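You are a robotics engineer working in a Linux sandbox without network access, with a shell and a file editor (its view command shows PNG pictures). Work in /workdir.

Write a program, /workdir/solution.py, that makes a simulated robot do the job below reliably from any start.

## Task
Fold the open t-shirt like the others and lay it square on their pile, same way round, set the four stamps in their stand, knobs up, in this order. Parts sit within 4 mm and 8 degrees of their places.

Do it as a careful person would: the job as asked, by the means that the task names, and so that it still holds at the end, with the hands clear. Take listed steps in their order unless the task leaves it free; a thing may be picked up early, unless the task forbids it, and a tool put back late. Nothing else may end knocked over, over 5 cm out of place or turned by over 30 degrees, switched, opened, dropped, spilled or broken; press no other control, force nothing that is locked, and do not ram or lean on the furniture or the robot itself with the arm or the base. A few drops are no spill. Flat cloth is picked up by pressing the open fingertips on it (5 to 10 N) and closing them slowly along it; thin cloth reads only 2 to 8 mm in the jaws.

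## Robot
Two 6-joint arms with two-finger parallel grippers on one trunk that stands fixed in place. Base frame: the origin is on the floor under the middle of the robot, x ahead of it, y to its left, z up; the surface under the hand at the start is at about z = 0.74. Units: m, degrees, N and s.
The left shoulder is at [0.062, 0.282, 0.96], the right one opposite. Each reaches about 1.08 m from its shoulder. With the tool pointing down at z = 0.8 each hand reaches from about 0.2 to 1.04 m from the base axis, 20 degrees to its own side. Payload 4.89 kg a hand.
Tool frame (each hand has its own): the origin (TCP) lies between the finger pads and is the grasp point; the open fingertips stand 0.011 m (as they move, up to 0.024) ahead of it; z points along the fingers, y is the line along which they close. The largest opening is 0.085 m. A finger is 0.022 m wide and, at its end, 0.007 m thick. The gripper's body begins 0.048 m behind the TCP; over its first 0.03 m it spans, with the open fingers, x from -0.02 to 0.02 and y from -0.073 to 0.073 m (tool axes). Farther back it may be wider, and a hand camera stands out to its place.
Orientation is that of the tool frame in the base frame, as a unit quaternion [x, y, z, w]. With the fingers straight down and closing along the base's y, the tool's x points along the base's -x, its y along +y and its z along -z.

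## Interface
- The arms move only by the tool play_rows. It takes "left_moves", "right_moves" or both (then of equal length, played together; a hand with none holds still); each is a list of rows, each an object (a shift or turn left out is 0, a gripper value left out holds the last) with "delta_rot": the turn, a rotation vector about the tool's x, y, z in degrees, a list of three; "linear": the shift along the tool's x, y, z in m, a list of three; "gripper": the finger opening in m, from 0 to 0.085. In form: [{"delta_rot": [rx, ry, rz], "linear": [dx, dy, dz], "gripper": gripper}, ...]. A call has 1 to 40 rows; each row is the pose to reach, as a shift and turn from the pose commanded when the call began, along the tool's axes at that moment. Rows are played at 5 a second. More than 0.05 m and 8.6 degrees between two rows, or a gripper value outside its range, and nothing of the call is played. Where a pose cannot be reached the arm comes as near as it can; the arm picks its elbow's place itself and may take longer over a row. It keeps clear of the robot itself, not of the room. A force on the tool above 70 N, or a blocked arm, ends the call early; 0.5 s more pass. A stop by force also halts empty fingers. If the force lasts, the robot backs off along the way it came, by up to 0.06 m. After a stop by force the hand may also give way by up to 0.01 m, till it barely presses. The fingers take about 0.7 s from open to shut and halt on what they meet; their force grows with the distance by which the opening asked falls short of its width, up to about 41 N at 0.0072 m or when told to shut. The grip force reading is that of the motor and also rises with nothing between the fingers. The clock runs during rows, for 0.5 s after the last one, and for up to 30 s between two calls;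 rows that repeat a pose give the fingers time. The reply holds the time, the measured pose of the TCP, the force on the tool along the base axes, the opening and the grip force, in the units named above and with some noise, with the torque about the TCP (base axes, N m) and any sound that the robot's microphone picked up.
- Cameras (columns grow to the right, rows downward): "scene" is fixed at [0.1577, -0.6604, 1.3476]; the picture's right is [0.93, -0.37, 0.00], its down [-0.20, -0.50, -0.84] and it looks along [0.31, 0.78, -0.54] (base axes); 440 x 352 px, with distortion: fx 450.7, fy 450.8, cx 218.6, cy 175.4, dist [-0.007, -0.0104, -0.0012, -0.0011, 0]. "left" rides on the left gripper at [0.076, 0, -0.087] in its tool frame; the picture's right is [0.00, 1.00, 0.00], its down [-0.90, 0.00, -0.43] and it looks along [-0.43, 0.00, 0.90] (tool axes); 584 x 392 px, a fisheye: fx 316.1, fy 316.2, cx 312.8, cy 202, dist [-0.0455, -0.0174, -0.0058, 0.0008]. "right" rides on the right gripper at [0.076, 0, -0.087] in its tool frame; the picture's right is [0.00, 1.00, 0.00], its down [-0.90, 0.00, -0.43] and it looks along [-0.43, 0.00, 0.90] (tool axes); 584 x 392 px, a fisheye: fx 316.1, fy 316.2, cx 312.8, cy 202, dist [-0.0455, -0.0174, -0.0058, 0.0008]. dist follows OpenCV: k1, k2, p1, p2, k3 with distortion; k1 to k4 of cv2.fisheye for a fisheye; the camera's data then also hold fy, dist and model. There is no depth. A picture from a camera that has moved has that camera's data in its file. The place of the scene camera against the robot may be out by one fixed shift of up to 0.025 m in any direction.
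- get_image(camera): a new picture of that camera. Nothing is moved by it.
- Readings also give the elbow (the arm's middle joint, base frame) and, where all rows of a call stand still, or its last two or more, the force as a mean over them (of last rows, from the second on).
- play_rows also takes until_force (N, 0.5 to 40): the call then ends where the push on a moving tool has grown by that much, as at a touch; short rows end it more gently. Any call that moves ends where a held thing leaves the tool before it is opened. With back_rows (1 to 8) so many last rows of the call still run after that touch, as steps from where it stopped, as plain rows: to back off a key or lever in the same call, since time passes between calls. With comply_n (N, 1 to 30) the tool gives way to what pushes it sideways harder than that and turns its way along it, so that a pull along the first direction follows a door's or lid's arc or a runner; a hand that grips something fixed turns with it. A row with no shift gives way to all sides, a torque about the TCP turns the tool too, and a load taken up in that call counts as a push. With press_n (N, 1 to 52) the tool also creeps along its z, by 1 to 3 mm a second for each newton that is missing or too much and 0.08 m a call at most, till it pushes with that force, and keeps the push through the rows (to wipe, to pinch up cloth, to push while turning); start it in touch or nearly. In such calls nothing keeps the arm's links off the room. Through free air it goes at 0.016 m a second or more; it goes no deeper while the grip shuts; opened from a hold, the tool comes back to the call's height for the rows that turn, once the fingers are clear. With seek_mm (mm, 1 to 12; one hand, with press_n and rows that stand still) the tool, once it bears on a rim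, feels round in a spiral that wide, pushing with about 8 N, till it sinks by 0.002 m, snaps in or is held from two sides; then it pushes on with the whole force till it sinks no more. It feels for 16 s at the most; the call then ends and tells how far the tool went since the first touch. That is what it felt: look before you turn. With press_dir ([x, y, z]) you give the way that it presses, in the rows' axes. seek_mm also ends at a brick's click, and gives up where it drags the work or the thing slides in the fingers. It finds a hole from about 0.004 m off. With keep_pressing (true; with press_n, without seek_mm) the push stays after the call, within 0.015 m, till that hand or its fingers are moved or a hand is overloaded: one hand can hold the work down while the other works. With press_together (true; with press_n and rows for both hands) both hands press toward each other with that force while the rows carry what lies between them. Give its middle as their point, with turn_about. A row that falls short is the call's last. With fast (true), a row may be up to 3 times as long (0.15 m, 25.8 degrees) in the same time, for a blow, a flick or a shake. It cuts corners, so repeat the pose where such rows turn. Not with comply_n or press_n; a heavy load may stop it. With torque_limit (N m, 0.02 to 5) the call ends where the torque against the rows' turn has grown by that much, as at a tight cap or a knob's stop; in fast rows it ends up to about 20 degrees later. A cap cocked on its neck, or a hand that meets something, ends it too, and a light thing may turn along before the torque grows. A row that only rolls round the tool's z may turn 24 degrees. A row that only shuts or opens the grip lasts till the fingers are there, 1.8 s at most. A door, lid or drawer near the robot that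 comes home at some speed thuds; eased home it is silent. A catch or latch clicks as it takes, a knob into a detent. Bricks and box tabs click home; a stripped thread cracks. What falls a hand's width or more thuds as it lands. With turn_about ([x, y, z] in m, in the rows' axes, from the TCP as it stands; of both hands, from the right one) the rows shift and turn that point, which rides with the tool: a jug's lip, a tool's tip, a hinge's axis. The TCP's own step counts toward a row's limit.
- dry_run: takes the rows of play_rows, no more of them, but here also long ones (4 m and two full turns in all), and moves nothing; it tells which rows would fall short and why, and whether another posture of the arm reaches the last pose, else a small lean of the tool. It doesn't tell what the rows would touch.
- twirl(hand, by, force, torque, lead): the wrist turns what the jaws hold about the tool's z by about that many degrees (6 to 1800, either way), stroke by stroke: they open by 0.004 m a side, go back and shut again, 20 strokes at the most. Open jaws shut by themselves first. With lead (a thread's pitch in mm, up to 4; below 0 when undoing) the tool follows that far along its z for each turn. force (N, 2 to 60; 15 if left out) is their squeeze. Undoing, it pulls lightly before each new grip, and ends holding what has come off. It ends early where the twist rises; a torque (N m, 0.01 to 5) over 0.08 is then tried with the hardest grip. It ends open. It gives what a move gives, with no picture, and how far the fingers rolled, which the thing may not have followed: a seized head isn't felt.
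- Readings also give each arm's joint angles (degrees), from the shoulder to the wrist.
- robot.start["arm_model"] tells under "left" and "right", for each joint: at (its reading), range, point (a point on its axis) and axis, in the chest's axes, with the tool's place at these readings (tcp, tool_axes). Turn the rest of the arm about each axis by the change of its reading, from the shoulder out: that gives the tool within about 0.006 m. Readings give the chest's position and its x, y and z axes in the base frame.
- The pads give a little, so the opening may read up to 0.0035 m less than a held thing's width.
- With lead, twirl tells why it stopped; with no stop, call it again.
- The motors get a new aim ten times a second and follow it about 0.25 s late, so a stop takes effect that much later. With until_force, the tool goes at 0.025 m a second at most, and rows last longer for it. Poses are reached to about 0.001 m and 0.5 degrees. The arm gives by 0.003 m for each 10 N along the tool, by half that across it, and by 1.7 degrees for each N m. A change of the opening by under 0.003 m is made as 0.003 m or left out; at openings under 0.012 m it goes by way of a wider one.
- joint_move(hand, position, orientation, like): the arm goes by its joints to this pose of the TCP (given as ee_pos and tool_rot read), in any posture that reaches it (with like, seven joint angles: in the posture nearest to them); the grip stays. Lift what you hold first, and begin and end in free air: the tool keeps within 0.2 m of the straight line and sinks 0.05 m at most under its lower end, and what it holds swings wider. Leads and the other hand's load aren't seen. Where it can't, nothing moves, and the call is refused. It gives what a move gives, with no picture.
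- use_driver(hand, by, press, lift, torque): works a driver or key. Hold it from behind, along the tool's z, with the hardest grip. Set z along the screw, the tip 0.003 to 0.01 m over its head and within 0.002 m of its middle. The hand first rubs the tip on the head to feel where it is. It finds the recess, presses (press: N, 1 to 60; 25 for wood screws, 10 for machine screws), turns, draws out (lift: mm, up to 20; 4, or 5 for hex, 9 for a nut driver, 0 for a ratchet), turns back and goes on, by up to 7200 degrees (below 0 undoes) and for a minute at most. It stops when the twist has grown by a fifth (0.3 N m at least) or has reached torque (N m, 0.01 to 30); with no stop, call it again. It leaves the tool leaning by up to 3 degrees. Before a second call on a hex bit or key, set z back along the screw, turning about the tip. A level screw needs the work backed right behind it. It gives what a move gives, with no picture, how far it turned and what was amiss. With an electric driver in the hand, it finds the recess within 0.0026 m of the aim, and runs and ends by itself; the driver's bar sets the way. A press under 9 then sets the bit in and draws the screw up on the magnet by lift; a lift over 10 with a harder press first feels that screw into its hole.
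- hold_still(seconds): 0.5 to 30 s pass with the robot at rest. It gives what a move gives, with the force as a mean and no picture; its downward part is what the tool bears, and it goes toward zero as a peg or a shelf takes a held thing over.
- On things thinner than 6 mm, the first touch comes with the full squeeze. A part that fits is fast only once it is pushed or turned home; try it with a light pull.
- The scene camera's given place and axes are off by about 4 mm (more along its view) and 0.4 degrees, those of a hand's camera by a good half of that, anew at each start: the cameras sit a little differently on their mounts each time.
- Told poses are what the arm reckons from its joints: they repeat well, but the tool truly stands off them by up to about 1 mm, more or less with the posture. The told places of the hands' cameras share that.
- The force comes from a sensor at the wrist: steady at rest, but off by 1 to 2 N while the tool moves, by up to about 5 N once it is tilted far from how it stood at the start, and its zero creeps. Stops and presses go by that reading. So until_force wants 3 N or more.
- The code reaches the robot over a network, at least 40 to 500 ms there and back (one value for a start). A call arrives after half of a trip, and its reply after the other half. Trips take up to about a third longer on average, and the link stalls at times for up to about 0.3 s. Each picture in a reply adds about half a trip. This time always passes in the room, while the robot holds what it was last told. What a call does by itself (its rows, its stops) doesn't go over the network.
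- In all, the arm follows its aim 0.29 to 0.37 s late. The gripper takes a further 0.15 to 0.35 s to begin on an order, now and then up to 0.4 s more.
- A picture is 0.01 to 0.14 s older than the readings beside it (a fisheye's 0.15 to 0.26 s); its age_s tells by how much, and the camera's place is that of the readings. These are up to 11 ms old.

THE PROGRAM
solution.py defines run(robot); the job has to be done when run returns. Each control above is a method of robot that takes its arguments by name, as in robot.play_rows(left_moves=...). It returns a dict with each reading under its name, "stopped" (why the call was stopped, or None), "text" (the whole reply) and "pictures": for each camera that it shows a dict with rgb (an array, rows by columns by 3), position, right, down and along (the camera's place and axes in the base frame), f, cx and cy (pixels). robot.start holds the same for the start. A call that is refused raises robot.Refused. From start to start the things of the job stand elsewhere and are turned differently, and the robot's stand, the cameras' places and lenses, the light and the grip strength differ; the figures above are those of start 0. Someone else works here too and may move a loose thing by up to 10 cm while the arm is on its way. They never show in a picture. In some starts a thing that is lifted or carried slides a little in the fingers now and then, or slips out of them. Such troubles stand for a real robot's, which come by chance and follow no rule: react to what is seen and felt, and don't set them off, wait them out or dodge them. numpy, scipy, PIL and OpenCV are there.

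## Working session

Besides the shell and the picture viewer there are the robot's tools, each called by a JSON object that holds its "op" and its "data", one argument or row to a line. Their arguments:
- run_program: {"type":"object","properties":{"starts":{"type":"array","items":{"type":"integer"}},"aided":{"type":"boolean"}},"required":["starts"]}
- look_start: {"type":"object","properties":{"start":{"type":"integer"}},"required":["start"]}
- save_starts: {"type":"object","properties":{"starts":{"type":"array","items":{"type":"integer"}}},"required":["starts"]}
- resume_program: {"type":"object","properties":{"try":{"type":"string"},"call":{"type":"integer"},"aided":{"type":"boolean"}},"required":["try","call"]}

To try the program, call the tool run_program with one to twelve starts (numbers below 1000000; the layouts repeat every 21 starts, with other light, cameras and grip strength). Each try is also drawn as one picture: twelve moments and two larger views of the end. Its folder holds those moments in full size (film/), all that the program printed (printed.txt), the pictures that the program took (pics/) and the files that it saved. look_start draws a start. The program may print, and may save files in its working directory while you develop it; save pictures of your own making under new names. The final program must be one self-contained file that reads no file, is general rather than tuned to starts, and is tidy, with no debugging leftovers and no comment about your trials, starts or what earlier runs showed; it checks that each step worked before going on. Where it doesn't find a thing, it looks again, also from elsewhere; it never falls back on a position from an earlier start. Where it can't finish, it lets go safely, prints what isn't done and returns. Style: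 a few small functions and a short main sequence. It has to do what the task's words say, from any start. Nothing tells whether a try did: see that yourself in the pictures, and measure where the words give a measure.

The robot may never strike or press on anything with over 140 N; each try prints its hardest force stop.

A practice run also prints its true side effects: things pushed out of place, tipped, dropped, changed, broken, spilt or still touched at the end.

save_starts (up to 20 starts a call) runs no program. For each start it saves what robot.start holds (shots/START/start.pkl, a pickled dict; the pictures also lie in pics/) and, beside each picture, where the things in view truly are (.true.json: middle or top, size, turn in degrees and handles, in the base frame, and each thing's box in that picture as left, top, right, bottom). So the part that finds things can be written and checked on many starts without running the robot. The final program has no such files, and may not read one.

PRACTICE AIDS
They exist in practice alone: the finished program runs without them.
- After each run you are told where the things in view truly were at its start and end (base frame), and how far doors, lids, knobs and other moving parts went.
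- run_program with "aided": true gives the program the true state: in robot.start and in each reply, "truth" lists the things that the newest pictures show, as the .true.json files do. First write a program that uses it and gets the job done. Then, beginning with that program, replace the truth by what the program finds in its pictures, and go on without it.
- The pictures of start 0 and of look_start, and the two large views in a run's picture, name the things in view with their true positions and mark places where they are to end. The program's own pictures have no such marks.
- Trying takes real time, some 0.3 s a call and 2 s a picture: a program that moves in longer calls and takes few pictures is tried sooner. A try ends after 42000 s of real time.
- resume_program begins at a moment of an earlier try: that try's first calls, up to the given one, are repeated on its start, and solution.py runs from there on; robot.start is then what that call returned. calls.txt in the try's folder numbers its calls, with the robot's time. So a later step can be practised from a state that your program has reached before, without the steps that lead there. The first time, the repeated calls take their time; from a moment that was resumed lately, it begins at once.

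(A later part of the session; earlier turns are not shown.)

```bash
cd /workdir/dev; cat core.py see.py
```

```text
"""Folds a t-shirt on to its pile, then sets four stamps in their stand."""
from collections import namedtuple

import cv2
import numpy as np
from scipy.ndimage import binary_fill_holes, gaussian_filter1d
from scipy.optimize import least_squares
from scipy.spatial.transform import Rotation, Slerp

TABLE = 0.74
OPEN = 0.085
EASY_REACH = 0.55
UP = np.array([0.0, 0.0, 1.0])
CAMERA = np.array([0.076, 0, -0.087])
SEARCH_SPOTS = [np.array([x, y]) for x in (0.45, 0.75) for y in (-0.6, -0.2, 0.2, 0.6)]

# The outline of half a t-shirt: along it from the hem to the neck, and out from its middle line.
HALF_SHIRT = np.array([(-0.22, 0), (-0.22, 0.166), (0.04, 0.169), (0.025, 0.206), (0.117, 0.259),
                       (0.186, 0.142), (0.228, 0.056), (0.215, 0.001)])
STAMP_RADIUS = 0.0233
KNOB_TOP = TABLE + 0.046
STAND_TOP = TABLE + 0.018
HOLE_FLOOR = TABLE + 0.006
PITCH = 0.056
HOLES = np.array([(PITCH * (i - 1.5), 0) for i in range(4)])

Pose = namedtuple('Pose', 'pos rot grip', defaults=[None])
Thing = namedtuple('Thing', 'name shape radius turn look z score')


class Trouble(Exception):
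    """A step cannot be finished."""


# ---------------------------------------------------------------- geometry

def unit(degrees):
    return np.array([np.cos(np.radians(degrees)), np.sin(np.radians(degrees))])


def azimuth(vector):
    return np.degrees(np.arctan2(vector[1], vector[0]))


def wrap(degrees):
    return (degrees + 180) % 360 - 180


def spin(degrees):
    return Rotation.from_euler('z', degrees, degrees=True)


def orient(yaw, lean=(0, 0)):
    """Fingers down, turned by yaw, their tips swung by the level vector lean (degrees)."""
    swing = Rotation.from_rotvec([lean[1], -lean[0], 0], degrees=True)
    return swing * Rotation.from_euler('yz', [180, yaw], degrees=True)


def yaw_of(pose):
    x, y, _, _ = pose.rot.as_quat()
    return wrap(2 * azimuth([y, -x]))


def tips_at(xy, height, rot, grip=None):
    """The pose that has the lowest edge of the nearly shut fingertips this high over the table."""
    x, y, z = rot.as_matrix().T
    edge = 0.011 * abs(x[2]) + 0.008 * abs(y[2])
    return Pose(np.r_[xy, TABLE + height + edge] - 0.023 * z, rot, grip)


def apart(a, b):
    return np.linalg.norm(a.pos - b.pos), np.degrees((a.rot.inv() * b.rot).magnitude())


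def between(a, b, share):
    return Pose(a.pos + (b.pos - a.pos) * share, Slerp([0, 1], Rotation.concatenate([a.rot, b.rot]))(share), b.grip)


def shifted(pose, shift, grip=None):
    return Pose(pose.pos + shift, pose.rot, pose.grip if grip is None else grip)


class Frame:
    """Level axes on the table: u along the heading, v to its left."""

    def __init__(self, origin, heading):
        self.origin, self.heading = np.asarray(origin, float), heading
        self.axes = np.array([unit(heading), unit(heading + 90)])

    def at(self, uv):
        return self.origin + np.asarray(uv) @ self.axes

    def local(self, xy):
        return (np.asarray(xy) - self.origin) @ self.axes.T


# ---------------------------------------------------------------- moving

class Hand:
    """One arm, moved through poses given in the base frame."""

    def __init__(self, robot, side):
        self.robot, self.side = robot, side
        self.base = np.array(robot.start['arm_model'][side]['point'][0][:2])
        self.read(robot.start)
        self.aim = self.pose

    def read(self, reply):
        self.reply = reply
        self.pose = Pose(np.array(reply[self.side + '_ee_pos']), Rotation.from_quat(reply[self.side + '_tool_rot']))
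        self.gap = reply[self.side + '_finger_gap']

    def rows(self, poses):
        back = self.aim.rot.inv()
        rows = [{'linear': back.apply(pose.pos - self.aim.pos).tolist(),
                 'delta_rot': (back * pose.rot).as_rotvec(degrees=True).tolist(),
                 **({} if pose.grip is None else {'gripper': float(pose.grip)})} for pose in poses]
        return {self.side + '_moves': rows}

    def move(self, ways, step=0.045, **options):
        """Passes through the poses; tells whether the call ran to its end."""
        poses = []
        for a, b in zip([self.aim] + ways, ways):
            distance, turn = apart(a, b)
            count = int(max(distance / step, turn / 8.4)) + 1
            poses += [between(a, b, (i + 1) / count) for i in range(count)]
        for first in range(0, len(poses), 40):
            part = poses[first:first + 40]
            self.read(self.robot.play_rows(**self.rows(part), **options))
            miss, twist = apart(self.pose, part[-1])
            short = self.reply['stopped'] or miss > 0.008 or twist > 4
            self.aim = self.pose if short or 'press_n' in options else Pose(*part[-1][:2])
            if short:
                return False
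        return True

    def go(self, ways, **options):
        if not self.move(ways, **options):
            raise Trouble(f"the {self.side} hand did not get through: {self.reply['stopped']}")

    def reaches(self, pose):
        """Whether the arm gets to the pose with a little to spare."""
        out = pose.pos[:2] - self.base
        spare = np.r_[out, 0] * 0.015 * np.sign(np.linalg.norm(out) - EASY_REACH) / np.linalg.norm(out)
        ways = [self.swung(pose), shifted(pose, spare)]
        return 'short' not in self.robot.dry_run(**self.rows(ways))['text']

    def swung(self, pose):
        """The pose half way to this one, turned the way that keeps the wrist off its stop."""
        ahead = azimuth((self.aim.pos + pose.pos)[:2] / 2 - self.base)
        turn = wrap(yaw_of(pose) - ahead) - wrap(yaw_of(self.aim) - ahead)
        start, end = (spin(share * turn) * p.rot for share, p in ((0.5, self.aim), (-0.5, pose)))
        return between(Pose(self.aim.pos, start), Pose(pose.pos, end, pose.grip), 0.5)

    def travel(self, pose, clear=0.1):
        """Goes to the pose from above, with the TCP at least this high over the table on the way."""
        start, end = (shifted(p, UP * max(0, TABLE + clear - p.pos[2])) for p in (self.aim, pose))
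        middle = self.swung(pose)
        self.go([start, Pose((start.pos + end.pos) / 2, middle.rot, pose.grip), end, pose])

    def park(self):
        pose = Pose(np.r_[self.base * (1, 1.3) + (0.38, 0), TABLE + 0.3], orient(0))
        if apart(self.aim, pose)[0] > 0.02:
            self.travel(pose)

    def settle(self):
        """Lets the arm come to rest; later moves are reckoned from where it then stands."""
        self.move([self.aim])
        self.aim = self.pose

    def picture(self):
        self.settle()
        return balanced(snap(self, 'look'))


def take(hands, xy):
    """The hand that stands nearer to the place; the other one makes room."""
    nearest, *others = sorted(hands, key=lambda hand: np.linalg.norm(hand.base - xy))
    for other in others:
        other.park()
    return nearest


def in_reach(hand, xy, height, yaw, lean, axis=None):
    """Fingertips at xy, leaning no more than is needed beyond lean (along axis alone, if given) to get there."""
    out = unit(azimuth(xy - hand.base)) * np.sign(np.linalg.norm(xy - hand.base) - EASY_REACH)
    swing = out if axis is None else axis * np.sign(axis @ out)
    for extra in range(0, 70, 5):
        pose = tips_at(xy, height, orient(yaw, lean + extra * swing))
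        if np.linalg.norm(lean + extra * swing) < 62 and hand.reaches(pose):
            log('  reach', xy, round(yaw), lean, extra)
            return pose
    raise Trouble(f'{xy.round(2)} is out of reach')


# ---------------------------------------------------------------- seeing

def balanced(picture):
    """Adds the picture's log colours, taken against those of the grey table top."""
    logs = np.log(cv2.GaussianBlur(picture['rgb'].astype(np.float32), (0, 0), 0.8) + 6)
    red, green, blue = logs.transpose(2, 0, 1)
    grey = (abs(red - green) < 0.15) & (abs(blue - green + 0.07) < 0.2) & (green > 4.6) & (green < 5.5)
    return {**picture, 'logs': logs - (np.median(logs[grey], axis=0) if grey.any() else 5.2)}


def colours(picture, points, z):
    """Log red, green and blue at these points of a level plane; nan where the camera can't see."""
    rays = np.dstack([points, np.full(points.shape[:2], z)]) - picture['position']
    x, y, depth = (rays @ picture[axis] for axis in ('right', 'down', 'along'))
    off = np.hypot(x, y) + 1e-9
    angle = np.arctan2(off, depth)
    scale = angle * np.polyval([*picture['dist'][::-1], 1], angle ** 2) / off
    columns, rows = picture['cx'] + picture['f'] * x * scale, picture['cy'] + picture['fy'] * y * scale
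    logs = cv2.remap(picture['logs'], columns.astype(np.float32), rows.astype(np.float32), cv2.INTER_LINEAR,
                     borderValue=(np.nan,) * 3)
    behind_fingers = (y > 0.13 * depth) & (abs(x) > 0.29 * depth)
    logs[(angle > 0.95) | behind_fingers] = np.nan
    return logs.transpose(2, 0, 1)


def ramp(value, low, high):
    """Runs from -1 at low to 1 at high; 0 for what is unseen."""
    return np.nan_to_num(np.clip(2 * (value - low) / (high - low) - 1, -1, 1))


def blue_dye(red, green, blue):
    return ramp(np.minimum(blue - np.maximum(red, green), blue + 1.8), 0.18, 0.3)


def cloth(*logs):
    dye = blue_dye(*logs)
    return np.where(binary_fill_holes(dye > 0.5), 1, dye)


def pale_wood(red, green, blue):
    around = cv2.blur(np.nan_to_num(red).clip(-0.5, 0.5), (len(red) // 12,) * 2)
    return np.where((blue < -1.6) & (red < -1.5), 1, ramp(red - around, -0.04, 0.08))


def brown(red, green, blue):
    return ramp(red - green - 0.05 * green.clip(-1, 0), 0.03, 0.2)


def dark(red, green, blue):
    return -np.nan_to_num(red)


def in_shirt(u, v):
    inside = np.zeros(u.shape, bool)
    for (u0, v0), (u1, v1) in zip(HALF_SHIRT, HALF_SHIRT[1:]):
        inside ^= ((v0 <= abs(v)) != (v1 <= abs(v))) & (u < u0 + (u1 - u0) * (abs(v) - v0) / (v1 - v0))
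    return inside


def in_pile(u, v):
    return (abs(u) < 0.11) & (abs(v) < 0.095)


def in_stand(u, v):
    return (abs(u) < 0.116) & (abs(v) < 0.032) & (np.hypot(u % PITCH - PITCH / 2, v) > STAMP_RADIUS)


def in_disc(u, v):
    return np.hypot(u, v) < STAMP_RADIUS


SHIRT = Thing('the open t-shirt', in_shirt, 0.31, 360, cloth, TABLE + 0.004, 0.65)
PILE = Thing('the pile', in_pile, 0.17, 180, cloth, TABLE + 0.035, 0.65)
STAND = Thing('the stamp stand', in_stand, 0.14, 180, pale_wood, STAND_TOP, 0.55)
STAMP = Thing('a loose stamp', in_disc, 0.04, 1, brown, TABLE + 0.015, 0.65)
HOLE = Thing('a hole', in_disc, 0.04, 1, dark, STAND_TOP, 0.05)


def grid(half, cell):
    steps = np.arange(-round(half / cell), round(half / cell) + 1) * cell
    return np.dstack(np.meshgrid(steps, steps, indexing='ij'))


def match(picture, thing, around, spread, headings, cell, allowed=None):
    """Score and frame of the best place for the thing: its look is inside its shape and not round it."""
    field, patch = around + grid(thing.radius + spread, cell), grid(thing.radius, cell)
    seen = thing.look(*colours(picture, field, thing.z)).astype(np.float32)
    places = field[:1 - len(patch), :1 - len(patch)] - patch[0, 0]
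    best = -np.inf, Frame(around, 0)
    for heading in headings:
        mask = thing.shape(*Frame((0, 0), heading).local(patch).transpose(2, 0, 1)).astype(np.float32)
        band = cv2.dilate(mask, np.ones((2 * round(0.012 / cell) + 1,) * 2, np.uint8)) - mask
        scores = cv2.matchTemplate(seen, (mask / mask.sum() - band / band.sum()) / 2, cv2.TM_CCORR)
        if allowed:
            scores[~allowed(places)] = -1
        if scores.max() > best[0]:
            best = scores.max(), Frame(places.reshape(-1, 2)[scores.argmax()], heading)
    return best


def find(picture, thing, around, spread, allowed=None):
    _, rough = match(picture, thing, around, spread, range(0, thing.turn, 6), 0.004, allowed)
    return match(picture, thing, rough.origin, 0.006, rough.heading + np.arange(-4, 4.1, 0.5), 0.0015)


def rim_centre(picture, thing, around):
    """Middle of a stamp or a hole from the edge round it; None where no such circle is near."""
    score, frame = match(picture, thing, around, 0.02, [0], 0.001)
    centre = frame.origin
    ways, radii = unit(np.arange(0, 360, 5)).T, STAMP_RADIUS + np.linspace(-0.006, 0.006, 61)
    for _ in range(3):
        light = np.exp(colours(picture, centre + ways[:, None] * radii[:, None], thing.z)).sum(axis=0)
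        rim = radii[gaussian_filter1d(np.nan_to_num(light), 2, order=1).argmax(axis=1)]
        fit = least_squares(lambda p: ways @ p[:2] + p[2] - rim, [0, 0, np.median(rim)], loss='cauchy', f_scale=3e-4)
        centre = centre + fit.x[:2]
    log('   rim', thing.name, round(score, 2), centre, np.mean(abs(fit.fun) < 7e-4).round(2), fit.x[2].round(4))
    middle, edge = np.median(colours(picture, centre + ways * np.array([[[0.005]], [[0.02]]]), thing.z)[0], axis=1)
    is_round = np.mean(abs(fit.fun) < 7e-4) > 0.45 and abs(fit.x[2] - STAMP_RADIUS) < 0.0018
    if is_round and score > 0.75 * thing.score and middle > edge - 0.6:
        return centre


def look(hand, xy, height=0.38):
    """A picture from above the place, or from as near there as the arm gets."""
    yaw = azimuth(xy - hand.base)
    for back in np.arange(0, 0.45, 0.04):
        rot = orient(yaw, unit(yaw) * (np.degrees(np.arctan2(back, height)) - 10))
        pose = Pose(np.r_[xy - back * unit(yaw), TABLE + height] - rot.apply(CAMERA), rot, OPEN)
        if hand.reaches(pose):
            hand.travel(pose)
            return hand.picture()
    raise Trouble(f'the {hand.side} hand gets no view of {xy.round(2)}')


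def glimpse(robot, thing, allowed=None):
    """Where the pictures from the start pose suggest that the thing is."""
    pictures = [balanced(robot.start['pictures'][side]) for side in ('left', 'right')]
    found = [find(picture, thing, picture['position'][:2], 0.45, allowed) for picture in pictures]
    return max(found, key=lambda scored: scored[0])[1].origin


def sightings(hands, thing, near, allowed=None):
    """Places where the thing seems to be, looking from above near and then from elsewhere."""
    for spot in [near] + sorted(SEARCH_SPOTS, key=lambda spot: np.linalg.norm(spot - near)):
        if min(np.linalg.norm(spot - hand.base) for hand in hands) < 1:
            score, frame = find(look(take(hands, spot), spot), thing, spot, 0.3, allowed)
            log('  sighting', thing.name, spot, round(score, 2), frame.origin, frame.heading)
            if score > 0.65 * thing.score:
                yield frame, score > thing.score and np.linalg.norm(frame.origin - spot) < 0.06


def locate(hands, thing, near, allowed=None):
    """The thing's frame, as seen from right above it."""
    for frame, sure in sightings(hands, thing, near, allowed):
        if not sure:
            score, frame = find(look(take(hands, frame.origin), frame.origin), thing, frame.origin, 0.12, allowed)
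            log('  confirm', round(score, 2), frame.origin, frame.heading)
            sure = score > thing.score
        if sure:
            return frame
    raise Trouble(f'{thing.name} was not found')


def outline(hand, frame, uv, z=TABLE + 0.008):
    """Looks at the garment from above uv: its points in the frame, and how far each is from its edge."""
    field = grid(0.32, 0.002)
    mask = cloth(*colours(look(hand, frame.at(uv)), frame.at(field), z)) > 0
    _, parts = cv2.connectedComponents(mask.astype(np.uint8))
    votes = np.bincount(parts[np.linalg.norm(field - (0.1, 0), axis=2) < 0.08], minlength=2)[1:]
    if not votes.any():
        raise Trouble('the t-shirt is no longer where it lay')
    mask = parts == 1 + votes.argmax()
    return field[mask], 0.002 * cv2.distanceTransform(mask.astype(np.uint8), cv2.DIST_L2, 5)[mask]
```

```bash
cd /workdir/dev; cat shirt.py stamps.py dbg.py v2.py tail.py
```

```text
# ---------------------------------------------------------------- the t-shirt

def pinch(hand, xy, facing, lean, opening):
    """Presses the open fingertips, swung by lean toward facing, on the cloth and shuts them across that way."""
    camera_on_top = abs(wrap(facing + 180 - azimuth(xy - hand.base))) < 135
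    yaw = facing + 180 * camera_on_top
    pose = in_reach(hand, xy, 0.005, yaw, lean * unit(facing), unit(facing))._replace(grip=opening)
    hand.travel(shifted(pose, 0.02 * UP))
    hand.go([pose])
    creep = pose.rot.apply([0, 0.003, 0])
    shutting = [shifted(pose, creep * share, opening * (1 - share)) for share in np.arange(1, 6) / 5]
    hand.move([pose] * 4 + shutting + shutting[-1:] * 3, press_n=7, press_dir=pose.rot.inv().apply(-UP).tolist())
    say(hand, 'pinch')
    return hand.gap > 0.001


def release(hand, opening=0.04):
    hand.move([shifted(hand.aim, 0.001 * i * UP, opening) for i in (1, 2, 3)])


def turn_over(hand, xy, lean, rise, height):
    """Carries the pinched cloth in an arch to xy, the fingertips trailing, and lets go."""
    start = hand.aim
    end = in_reach(hand, xy, height, yaw_of(start), lean)
    shares = np.linspace(0, 1, 13)[1:]
    eased = 0.35 * (1 - np.cos(np.pi * shares)) + 0.3 * shares
    hand.move([shifted(between(start, end, e), rise * np.sin(np.pi * s) * UP) for s, e in zip(shares, eased)])
    say(hand, 'over')
    release(hand)


def fold_sleeve(hand, shirt, side):
    points, _ = outline(hand, shirt, (0.09, 0.12 * side))
    cuff = points[(points @ (0, side)).argmax()]
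    log('cuff', cuff)
    if cuff[1] * side < 0.13:
        return True
    if pinch(hand, shirt.at(cuff + (-0.019, -0.026 * side)), shirt.heading - 60 * side, 25, 0.03):
        turn_over(hand, shirt.at((0.098 + V['du'], (-0.038 + V['back']) * side)),
                  50 * unit(shirt.heading + 90 * side), V['H'], 0.05)


def fold_hem_corner(hand, shirt, side):
    points, depth = outline(hand, shirt, (-0.15, 0))
    hem = points[:, 0] < -0.1
    log('hem out', (points[hem, 1] * side).max())
    if (points[hem, 1] * side).max() < 0.1:
        return True
    inner = points[hem & (depth > V['cd'])]
    corner = inner[(inner @ (-0.8, side)).argmax()]
    log('corner', corner)
    facing = shirt.heading - V['cf'] * side
    if pinch(hand, shirt.at(corner), facing, V['cl'], 0.026):
        turn_over(hand, shirt.at((V['cu'] - 0.22, V['cv'] * side)), 45 * unit(shirt.heading + 90 * side), V['cH'], 0.03)


def extent(points):
    """Where the cloth begins and ends along its frame, and its middle across it."""
    middle = np.mean(np.percentile(points[:, 1], [3, 97]))
    begin, end = points[abs(points[:, 1] - middle) < 0.02, 0].min(), points[:, 0].max()
    u, v = points.T
    log('extent', begin.round(3), end.round(3), middle.round(3), [(round(float(x), 2), float(v[abs(u - x) < .003].min().round(3)), float(v[abs(u - x) < .003].max().round(3))) for x in np.linspace(begin + .025, end - .04, 5)], things(H[0], 'blue t-shirt'))
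    return begin, end, middle


def fold_in_half(hand, shirt):
    points, _ = outline(hand, shirt, (0, 0))
    hem, neck, middle = extent(points)
    if neck - hem < 0.3:
        return True
    back = shirt.heading + 180
    across = np.mean(np.percentile(points[points[:, 0] < hem + 0.04, 1], [3, 97]))
    if pinch(hand, shirt.at((hem + V['hin'], across)), back, V['hl'], V['hop']):
        turn_over(hand, shirt.at((neck - V['short'], middle)), V['hl1'] * unit(back), V['hH'], 0.05)


def survey_pile(hands, shirt):
    """The pile's frame, heading from its collar to its fold, and the height of its top."""
    def beside_shirt(places):
        return np.linalg.norm(places - shirt.origin, axis=-1) > 0.3

    pile = locate(hands, PILE, glimpse(hands[0].robot, PILE, beside_shirt), beside_shirt)
    hand, field = take(hands, pile.origin), pile.at(grid(0.14, 0.002))
    pictures = [look(hand, pile.origin + 0.12 * k * unit(azimuth(pile.origin - hand.base) + 90)) for k in (0, 1)]

    def print_middle(picture, z):
        logs = colours(picture, field, z)
        return field[(cloth(*logs) > 0.5) & (blue_dye(*logs) < 0)].mean(axis=0)

    top = min(TABLE + np.arange(0.01, 0.1, 0.002),
              key=lambda z: np.linalg.norm(print_middle(pictures[0], z) - print_middle(pictures[1], z)))
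    _, pile = find(pictures[0], PILE._replace(z=top - 0.007), pile.origin, 0.02)
    printed_end = pile.local(print_middle(pictures[0], top))[0]
    log('pile', pile.origin, pile.heading, printed_end, top, things(hand, 'folded blue t-shirt'))
    return Frame(pile.origin, pile.heading + 180 * (printed_end < 0)), top


def grip_fold(hand, edge, heading, yaw):
    """Slips one finger under the fold's edge while the other comes down on it."""
    rot, inward = orient(yaw, V['tilt'] * unit(heading)), unit(heading)
    _, y, z = rot.as_matrix().T
    y = y * np.sign(y[:2] @ inward)

    def outer_tip_at(xy, opening):
        reach = np.sqrt(0.057 ** 2 - (opening / 2 - 0.007) ** 2) - 0.033
        return Pose(np.r_[xy, TABLE + 0.001 + 0.007 * np.sin(np.radians(V['tilt']))] - reach * z + opening / 2 * y, rot, opening)

    start = outer_tip_at(edge - 0.003 * inward, V['gop'])
    hand.travel(shifted(start, 0.03 * UP))
    hand.go([shifted(start, 0.01 * UP), start])
    shutting = [outer_tip_at(edge + (V['adv'] * share - 0.003) * inward, V['gop'] * (1 - share)) for share in np.arange(1, 11) / 10]
    hand.move(shutting + shutting[-1:] * 2)
    say(hand, 'fold grip')
    return hand.gap > 0.002


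def lay_on_pile(hand, shirt, pile, top):
    """Lifts the packet by its fold, turns it about and draws it out on the pile, front up."""
    fold, neck, middle = extent(outline(hand, shirt, (0.11, 0), TABLE + 0.015)[0])
    length, edge = neck - fold, shirt.at((fold, middle))
    yaw = min((shirt.heading + 90, shirt.heading - 90), key=lambda y: abs(wrap(y - azimuth(edge - hand.base))))
    if not grip_fold(hand, edge, shirt.heading, yaw):
        return False
    inward, hanging = unit(shirt.heading), top - TABLE + length + 0.03
    hand.go([shifted(hand.aim, np.r_[0.01 * inward, 0.06]), in_reach(hand, edge + 0.06 * inward, 0.16, yaw, np.zeros(2)),
             in_reach(hand, edge + 0.12 * inward, hanging, yaw, np.zeros(2))], step=0.035)
    say(hand, 'up')
    yaw += pile.heading - shirt.heading
    hand.travel(in_reach(hand, pile.at((-0.135, 0)), hanging, yaw, np.zeros(2)))
    say(hand, 'hang'); snap(hand, 'hang')
    end = V['end']
    draw = [(-0.135, length - 0.005), (-0.08, length - 0.03), (0, 0.125), (0.06, 0.065), (end + V['ret'], 0.028), (end, V['ez'])]
    hand.go([in_reach(hand, pile.at((u, 0)), top - TABLE + up, yaw, np.zeros(2)) for u, up in draw], step=0.025)
    say(hand, 'laid')
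    release(hand, 0.05)
    hand.go([shifted(hand.aim, np.r_[0.01 * unit(pile.heading), 0.05])])
    return True


def until_done(step, *arguments, tries=3):
    for _ in range(tries):
        if step(*arguments):
            return
    log('NOT DONE', step.__name__)


def fold_shirt(hands):
    shirt = locate(hands, SHIRT, glimpse(hands[0].robot, SHIRT))
    pile, top = survey_pile(hands, shirt)
    hand = take(hands, pile.origin); H[:] = [hand]
    for step, side in V['order']:
        step = {'s': fold_sleeve, 'h': fold_hem_corner}[step]
        step(hand, shirt, side)
    fold_in_half(hand, shirt)
    lay_on_pile(hand, shirt, pile, top)
    look(hand, pile.origin); log('END', things(hand, 'blue t-shirt'), things(hand, 'folded blue t-shirt'))
    side = np.sign(pile.local(shirt.origin)[1]) * unit(pile.heading + 90)
    pose = Pose(np.r_[pile.origin + .17 * side, .9], orient(azimuth(side), -45 * side), OPEN)
    for yaw in (azimuth(side), azimuth(side) + 180):
        pose = Pose(np.r_[pile.origin + .2 * side, .9 if yaw == azimuth(side) else .86], orient(azimuth(side) + 180, -35 * side), OPEN)
    if hand.reaches(pose):
        hand.travel(pose); snap(hand, 'side')



# ---------------------------------------------------------------- the stamps

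NUDGES = [radius * unit(angle) for radius, step in ((0, 360), (0.0015, 60), (0.003, 30)) for angle in range(0, 360, step)]


def pinpoint(hand, thing, xy, bias, turns=(0, 50, -50, 90, -90, 120, -120, 150, -150)):
    """The middle of a stamp or hole (None if it is not there) and the yaw of this close look from right above."""
    ahead = azimuth(xy - hand.base)
    for turn in turns:
        rot = orient(ahead + turn, unit(ahead) * max(0, abs(turn) - 90) * 0.45)
        pose = Pose(np.r_[xy - rot.apply(CAMERA - (0.006, 0, 0))[:2], KNOB_TOP + 0.065], rot)
        if hand.reaches(pose):
            hand.travel(pose, clear=0.11)
            centre = rim_centre(hand.picture(), thing, xy)
            return (None if centre is None else centre - Frame((0, 0), ahead + turn).at(bias)), ahead + turn
    return None, None


def camera_bias(hand, hole):
    """How far the camera's mounting puts close looks off: one hole, seen from two sides, has to agree."""
    looks = [pinpoint(hand, HOLE, hole, np.zeros(2), side * np.array([70, 90, 40, 120])) for side in (1, -1)]
    (first, yaw1), (second, yaw2) = looks
    if first is None or second is None:
        raise Trouble('the holes of the stand were not made out')
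    return np.linalg.solve((Frame((0, 0), yaw1).axes - Frame((0, 0), yaw2).axes).T, first - second)


def pick_stamp(hand, centre):
    """Takes the stamp by its knob; gives the hand's pose from the middle of the stamp's foot, or None."""
    tips = in_reach(hand, centre, 0.023, azimuth(centre - hand.base), np.zeros(2))
    pose = shifted(tips, tips.rot.apply([0, 0, 0.012]) * (1, 1, 0), 0.06)
    hand.travel(shifted(pose, 0.03 * UP), clear=0.11)
    hand.settle()
    if hand.move([pose], until_force=8) and hand.move([shifted(pose, 0, 0)]) and holds_knob(hand):
        say(hand, 'knob')
        offset, closing = hand.pose.pos - np.r_[centre, TABLE], unit(yaw_of(hand.pose) + 90)
        return Pose(offset - np.r_[closing * (offset[:2] @ closing), 0], hand.pose.rot)
    say(hand, 'missed')
    let_go(hand)


def holds_knob(hand):
    return 0.02 < hand.gap < 0.032


def let_go(hand):
    hand.move([shifted(hand.aim, 0, 0.055)])
    hand.move([shifted(hand.aim, 0.05 * UP)])


def lower_stamp(hand, hold, xy, floor):
    """Lowers the held stamp at xy till it bears; on a rim it lifts and tries close by. Tells if it got down."""
    turn = spin(azimuth(xy - hand.base) - yaw_of(hold))
    down = Pose(turn.apply(hold.pos) + np.r_[xy, floor], turn * hold.rot)
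    hand.travel(shifted(down, 0.022 * UP), clear=0.11)
    hand.settle()
    for nudge in NUDGES:
        hand.go([shifted(down, np.r_[nudge, 0.016])])
        hand.move([shifted(down, np.r_[nudge, -0.003])], until_force=8)
        depth = hand.pose.pos[2] - down.pos[2]
        log('lowered', nudge, hand.pose.pos - down.pos, hand.gap)
        if depth < 0.004 or not holds_knob(hand):
            break
        hand.go([shifted(hand.aim, 0.005 * UP)])
        hand.settle()
    return depth < 0.004


def move_stamp(hand, stamp, hole, bias):
    """Brings the stamp to the hole, or back to where it stood if it does not go in."""
    hold = pick_stamp(hand, stamp)
    if hold is None:
        return
    try:
        hole, _ = pinpoint(hand, HOLE, hole, bias)
        log('hole', hole, things(hand, 'stamp stand'))
        if hole is None or not lower_stamp(hand, hold, hole, HOLE_FLOOR):
            lower_stamp(hand, hold, stamp, TABLE)
    except Trouble as trouble:
        log('TROUBLE', trouble); say(hand, 'lost')
        if holds_knob(hand):
            lower_stamp(hand, hold, stamp, TABLE)
    let_go(hand)


def next_stamp(hand, stand, filled, bias):
    """The middle of a stamp that is not in the stand yet."""
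    taken = list(filled)

    def loose(places):
        distances = [np.linalg.norm(places - place, axis=-1) for place in taken]
        return (np.linalg.norm(places - stand.origin, axis=-1) < 0.45) & np.all(np.greater(distances, 0.035), axis=0)

    for frame, _ in sightings([hand], STAMP, stand.origin, loose):
        centre, _ = pinpoint(hand, STAMP, frame.origin, bias)
        if centre is not None:
            log('stamp', centre, [t for t in things(hand, 'round stamp') if np.linalg.norm(t['centre'][:2] - centre) < .03])
            return centre
        taken.append(frame.origin)
    raise Trouble('a stamp was not found')


def set_stamps(hands):
    stand = locate(hands, STAND, glimpse(hands[0].robot, STAND))
    hand = take(hands, stand.origin)
    bias = camera_bias(hand, stand.at(HOLES[1]))
    log('bias', bias)
    for _ in range(12):
        stand = locate([hand], STAND, stand.origin)
        picture, filled, free = look(hand, stand.origin), [], []
        for hole in stand.at(HOLES):
            score = brown(*colours(picture, hole + grid(0.016, 0.002), STAND_TOP + 0.01)).mean()
            log('   fill', round(score, 2))
            (filled if score > -0.3 else free).append(hole)
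        if not free:
            log('END', things(hand, 'round stamp'), things(hand, 'stamp stand'))
            return
        move_stamp(hand, next_stamp(hand, stand, filled, bias), free[0], bias)
    raise Trouble('the stand is not full')


import os, builtins, pickle
np.set_printoptions(precision=4, suppress=True, linewidth=160)
START = int(os.getcwd().split('start')[-1]) if 'start' in os.getcwd() else -1
def log(*a):
    with open('log.txt', 'a') as f: builtins.print(*a, file=f)
_n = [0]
def snap(hand, name):
    r = hand.robot.get_image(camera=hand.side); c = r['pictures'][hand.side]; _n[0] += 1; hand.truth = r.get('truth')
    pickle.dump((c, hand.truth), open(f'snap{_n[0]:02d}_{name}.pkl', 'wb')); return c
def say(hand, tag):
    L = hand.reply; h = hand.side
    log(tag, 't', L['t'], 'p', L[h + '_ee_pos'], 'F', L[h + '_ft_force'], 'gap', L[h + '_finger_gap'], 'gf', L[h + '_grip_force'], L['stopped'])
def things(hand, name):
    return [{k: v for k, v in t.items() if k in ("centre","yaw","tilt","corners","top_z","neck","own_corners")} for t in hand.truth or [] if t["name"] == name]

H = []
SH = [('s', 1), ('h', 1), ('s', -1), ('h', -1)]
HS = [('h', 1), ('s', 1), ('h', -1), ('s', -1)]
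V = dict(order=SH, du=.015, back=.02, H=.1, cd=.017, cf=45, cl=15, cu=.02, cv=.025, cH=.05,
         hin=.012, hl=10, hop=.04, short=.085, hl1=50, hH=.14, tilt=30, gop=.045, adv=.015, end=.105, ret=0, ez=.022)
V.update({3: {}, 9: dict(order=[('s', 1), ('s', -1), ('h', 1), ('h', -1)], ret=.012),
          14: dict(order=HS, cu=.05, cv=.03), 17: dict(du=.035, back=.008),
          19: dict(cf=0, cl=0, hop=.06, ret=.02), 1: dict(cf=70, cl=20, ret=.012, gop=.06, tilt=20),
          4: {}, 0: {}, 8: dict(order=HS, cu=.035, cv=.03, ret=.012), 18: {},
          2: dict(du=.05, back=.012, H=.12, hop=.03), 5: dict(cv=.01, cu=.01, hop=.05, tilt=40)}[START])
def run(robot):
    hands = [Hand(robot, 'left'), Hand(robot, 'right')]
    fold_shirt(hands)


_run = run
def run(robot):
    import traceback
    try: _run(robot)
    except Exception: log(traceback.format_exc()); builtins.print('EXC')
```

```bash
cd /workdir; cat runs/012_start3/log.txt | cut -c1-400 | head -30; ls runs/012_start3; cat dev/snaps.py; python3 dev/snaps.py 3 1 runs/012_start3/snap0[4-6]*.pkl runs/012_start14/snap0[4-6]*.pkl
```

```text
  sighting the open t-shirt [0.752  0.2504] 0.73 [0.7545 0.2494] 183.0
  sighting the pile [ 0.9178 -0.1122] 0.23 [1.1113 0.1938] 19.5
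  sighting the pile [ 0.75 -0.2 ] 0.25 [ 1.046  -0.3405] 106.5
  sighting the pile [0.75 0.2 ] 0.25 [ 0.9255 -0.079 ] 158.0
  sighting the pile [ 0.45 -0.2 ] 0.23 [ 0.756 -0.285] 115.0
  sighting the pile [ 0.75 -0.6 ] 0.37 [ 0.7365 -0.872 ] 0.0
  sighting the pile [0.45 0.2 ] 0.25 [ 0.568 -0.106] 148.0
  sighting the pile [ 0.45 -0.6 ] 0.39 [ 0.3525 -0.872 ] 0.0
  sighting the pile [0.75 0.6 ] 0.8 [0.793  0.6785] 17.0
  confirm 0.87 [0.79   0.6845] 18.0
pile [0.79  0.686] 17.0 0.04522600333277353 0.78 [{'centre': [0.791, 0.684, 0.771], 'yaw': 107.0, 'tilt': 0}]
cuff [0.112 0.254]
  reach [0.6736 0.0168] 303 [-13.616   20.9668] 0
pinch t 94.9 p [0.682, 0.009, 0.7694] F [0.0, -0.4, 6.9] gap 0.0029 gf 34.8 None
  reach [0.6407 0.2615] -57 [  2.6168 -49.9315] 0
over t 98.3 p [0.6394, 0.2799, 0.8126] F [-1.6, -1.2, -2.7] gap 0.0029 gf 34.7 None
Traceback (most recent call last):
  File "solution.py", line 690, in run
    try: _run(robot)
         ~~~~^^^^^^^
  File "solution.py", line 684, in run
    fold_shirt(hands)
    ~~~~~~~~~~^^^^^^^
  File "solution.py", line 523, in fold_shirt
    step(hand, shirt, side)
    ~~~~^^^^^^^^^^^^^^^^^^^
  File "solution.py", line 414, in fold_hem_corner
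    points, depth = outline(hand, shirt, (-0.15, 0))
                    ~~~~~~~^^^^^^^^^^^^^^^^^^^^^^^^^
  File "solution.py", line 366, in outline
calls.txt
film
film.png
log.txt
pics
printed.txt
snap01_look.pkl
snap02_look.pkl
snap03_look.pkl
snap04_look.pkl
snap05_look.pkl
snap06_look.pkl
snap07_look.pkl
snap08_look.pkl
snap09_look.pkl
snap10_look.pkl
snap11_look.pkl
snap12_look.pkl
snap13_look.pkl
snap14_look.pkl
solution.py
import sys,glob,cv2,numpy as np,pickle
sys.path.insert(0,'/workdir/dev'); from cam import *
# snaps.py cols scale files...   (names with 'top' are drawn top-down)
cols=int(sys.argv[1]); sc=float(sys.argv[2]); ims=[]; W,H=int(584*sc),int(392*sc)
for f in sys.argv[3:]:
    c,tr=pickle.load(open(f,'rb')); im=c['rgb']
    if 'top' in f.split('/')[-1]:
        p=c['position']+c['along']*(.745-c['position'][2])/c['along'][2]
        t=[t for t in tr or [] if t['name']=='blue t-shirt']
        if t: p=t[0]['centre']
        im=ortho(c,p[0]-.26,p[0]+.26,p[1]-.3873,p[1]+.3873,.747,.52/H)
    s=min(W/im.shape[1],H/im.shape[0]); im=cv2.resize(im,None,fx=s,fy=s,interpolation=cv2.INTER_AREA)[:H,:W]
    im=(255*(im/255.)**.8).astype(np.uint8)
    im=cv2.copyMakeBorder(im,0,H-im.shape[0],0,W-im.shape[1],0); cv2.putText(im,f.split('/')[-2][4:]+' '+f.split('/')[-1][4:-4],(5,14),0,.45,(255,255,0),1); ims.append(im)
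while len(ims)%cols: ims.append(ims[0]*0)
cv2.imwrite('/workdir/out/m.png',np.vstack([np.hstack(ims[i:i+cols]) for i in range(0,len(ims),cols)])[...,::-1])
```

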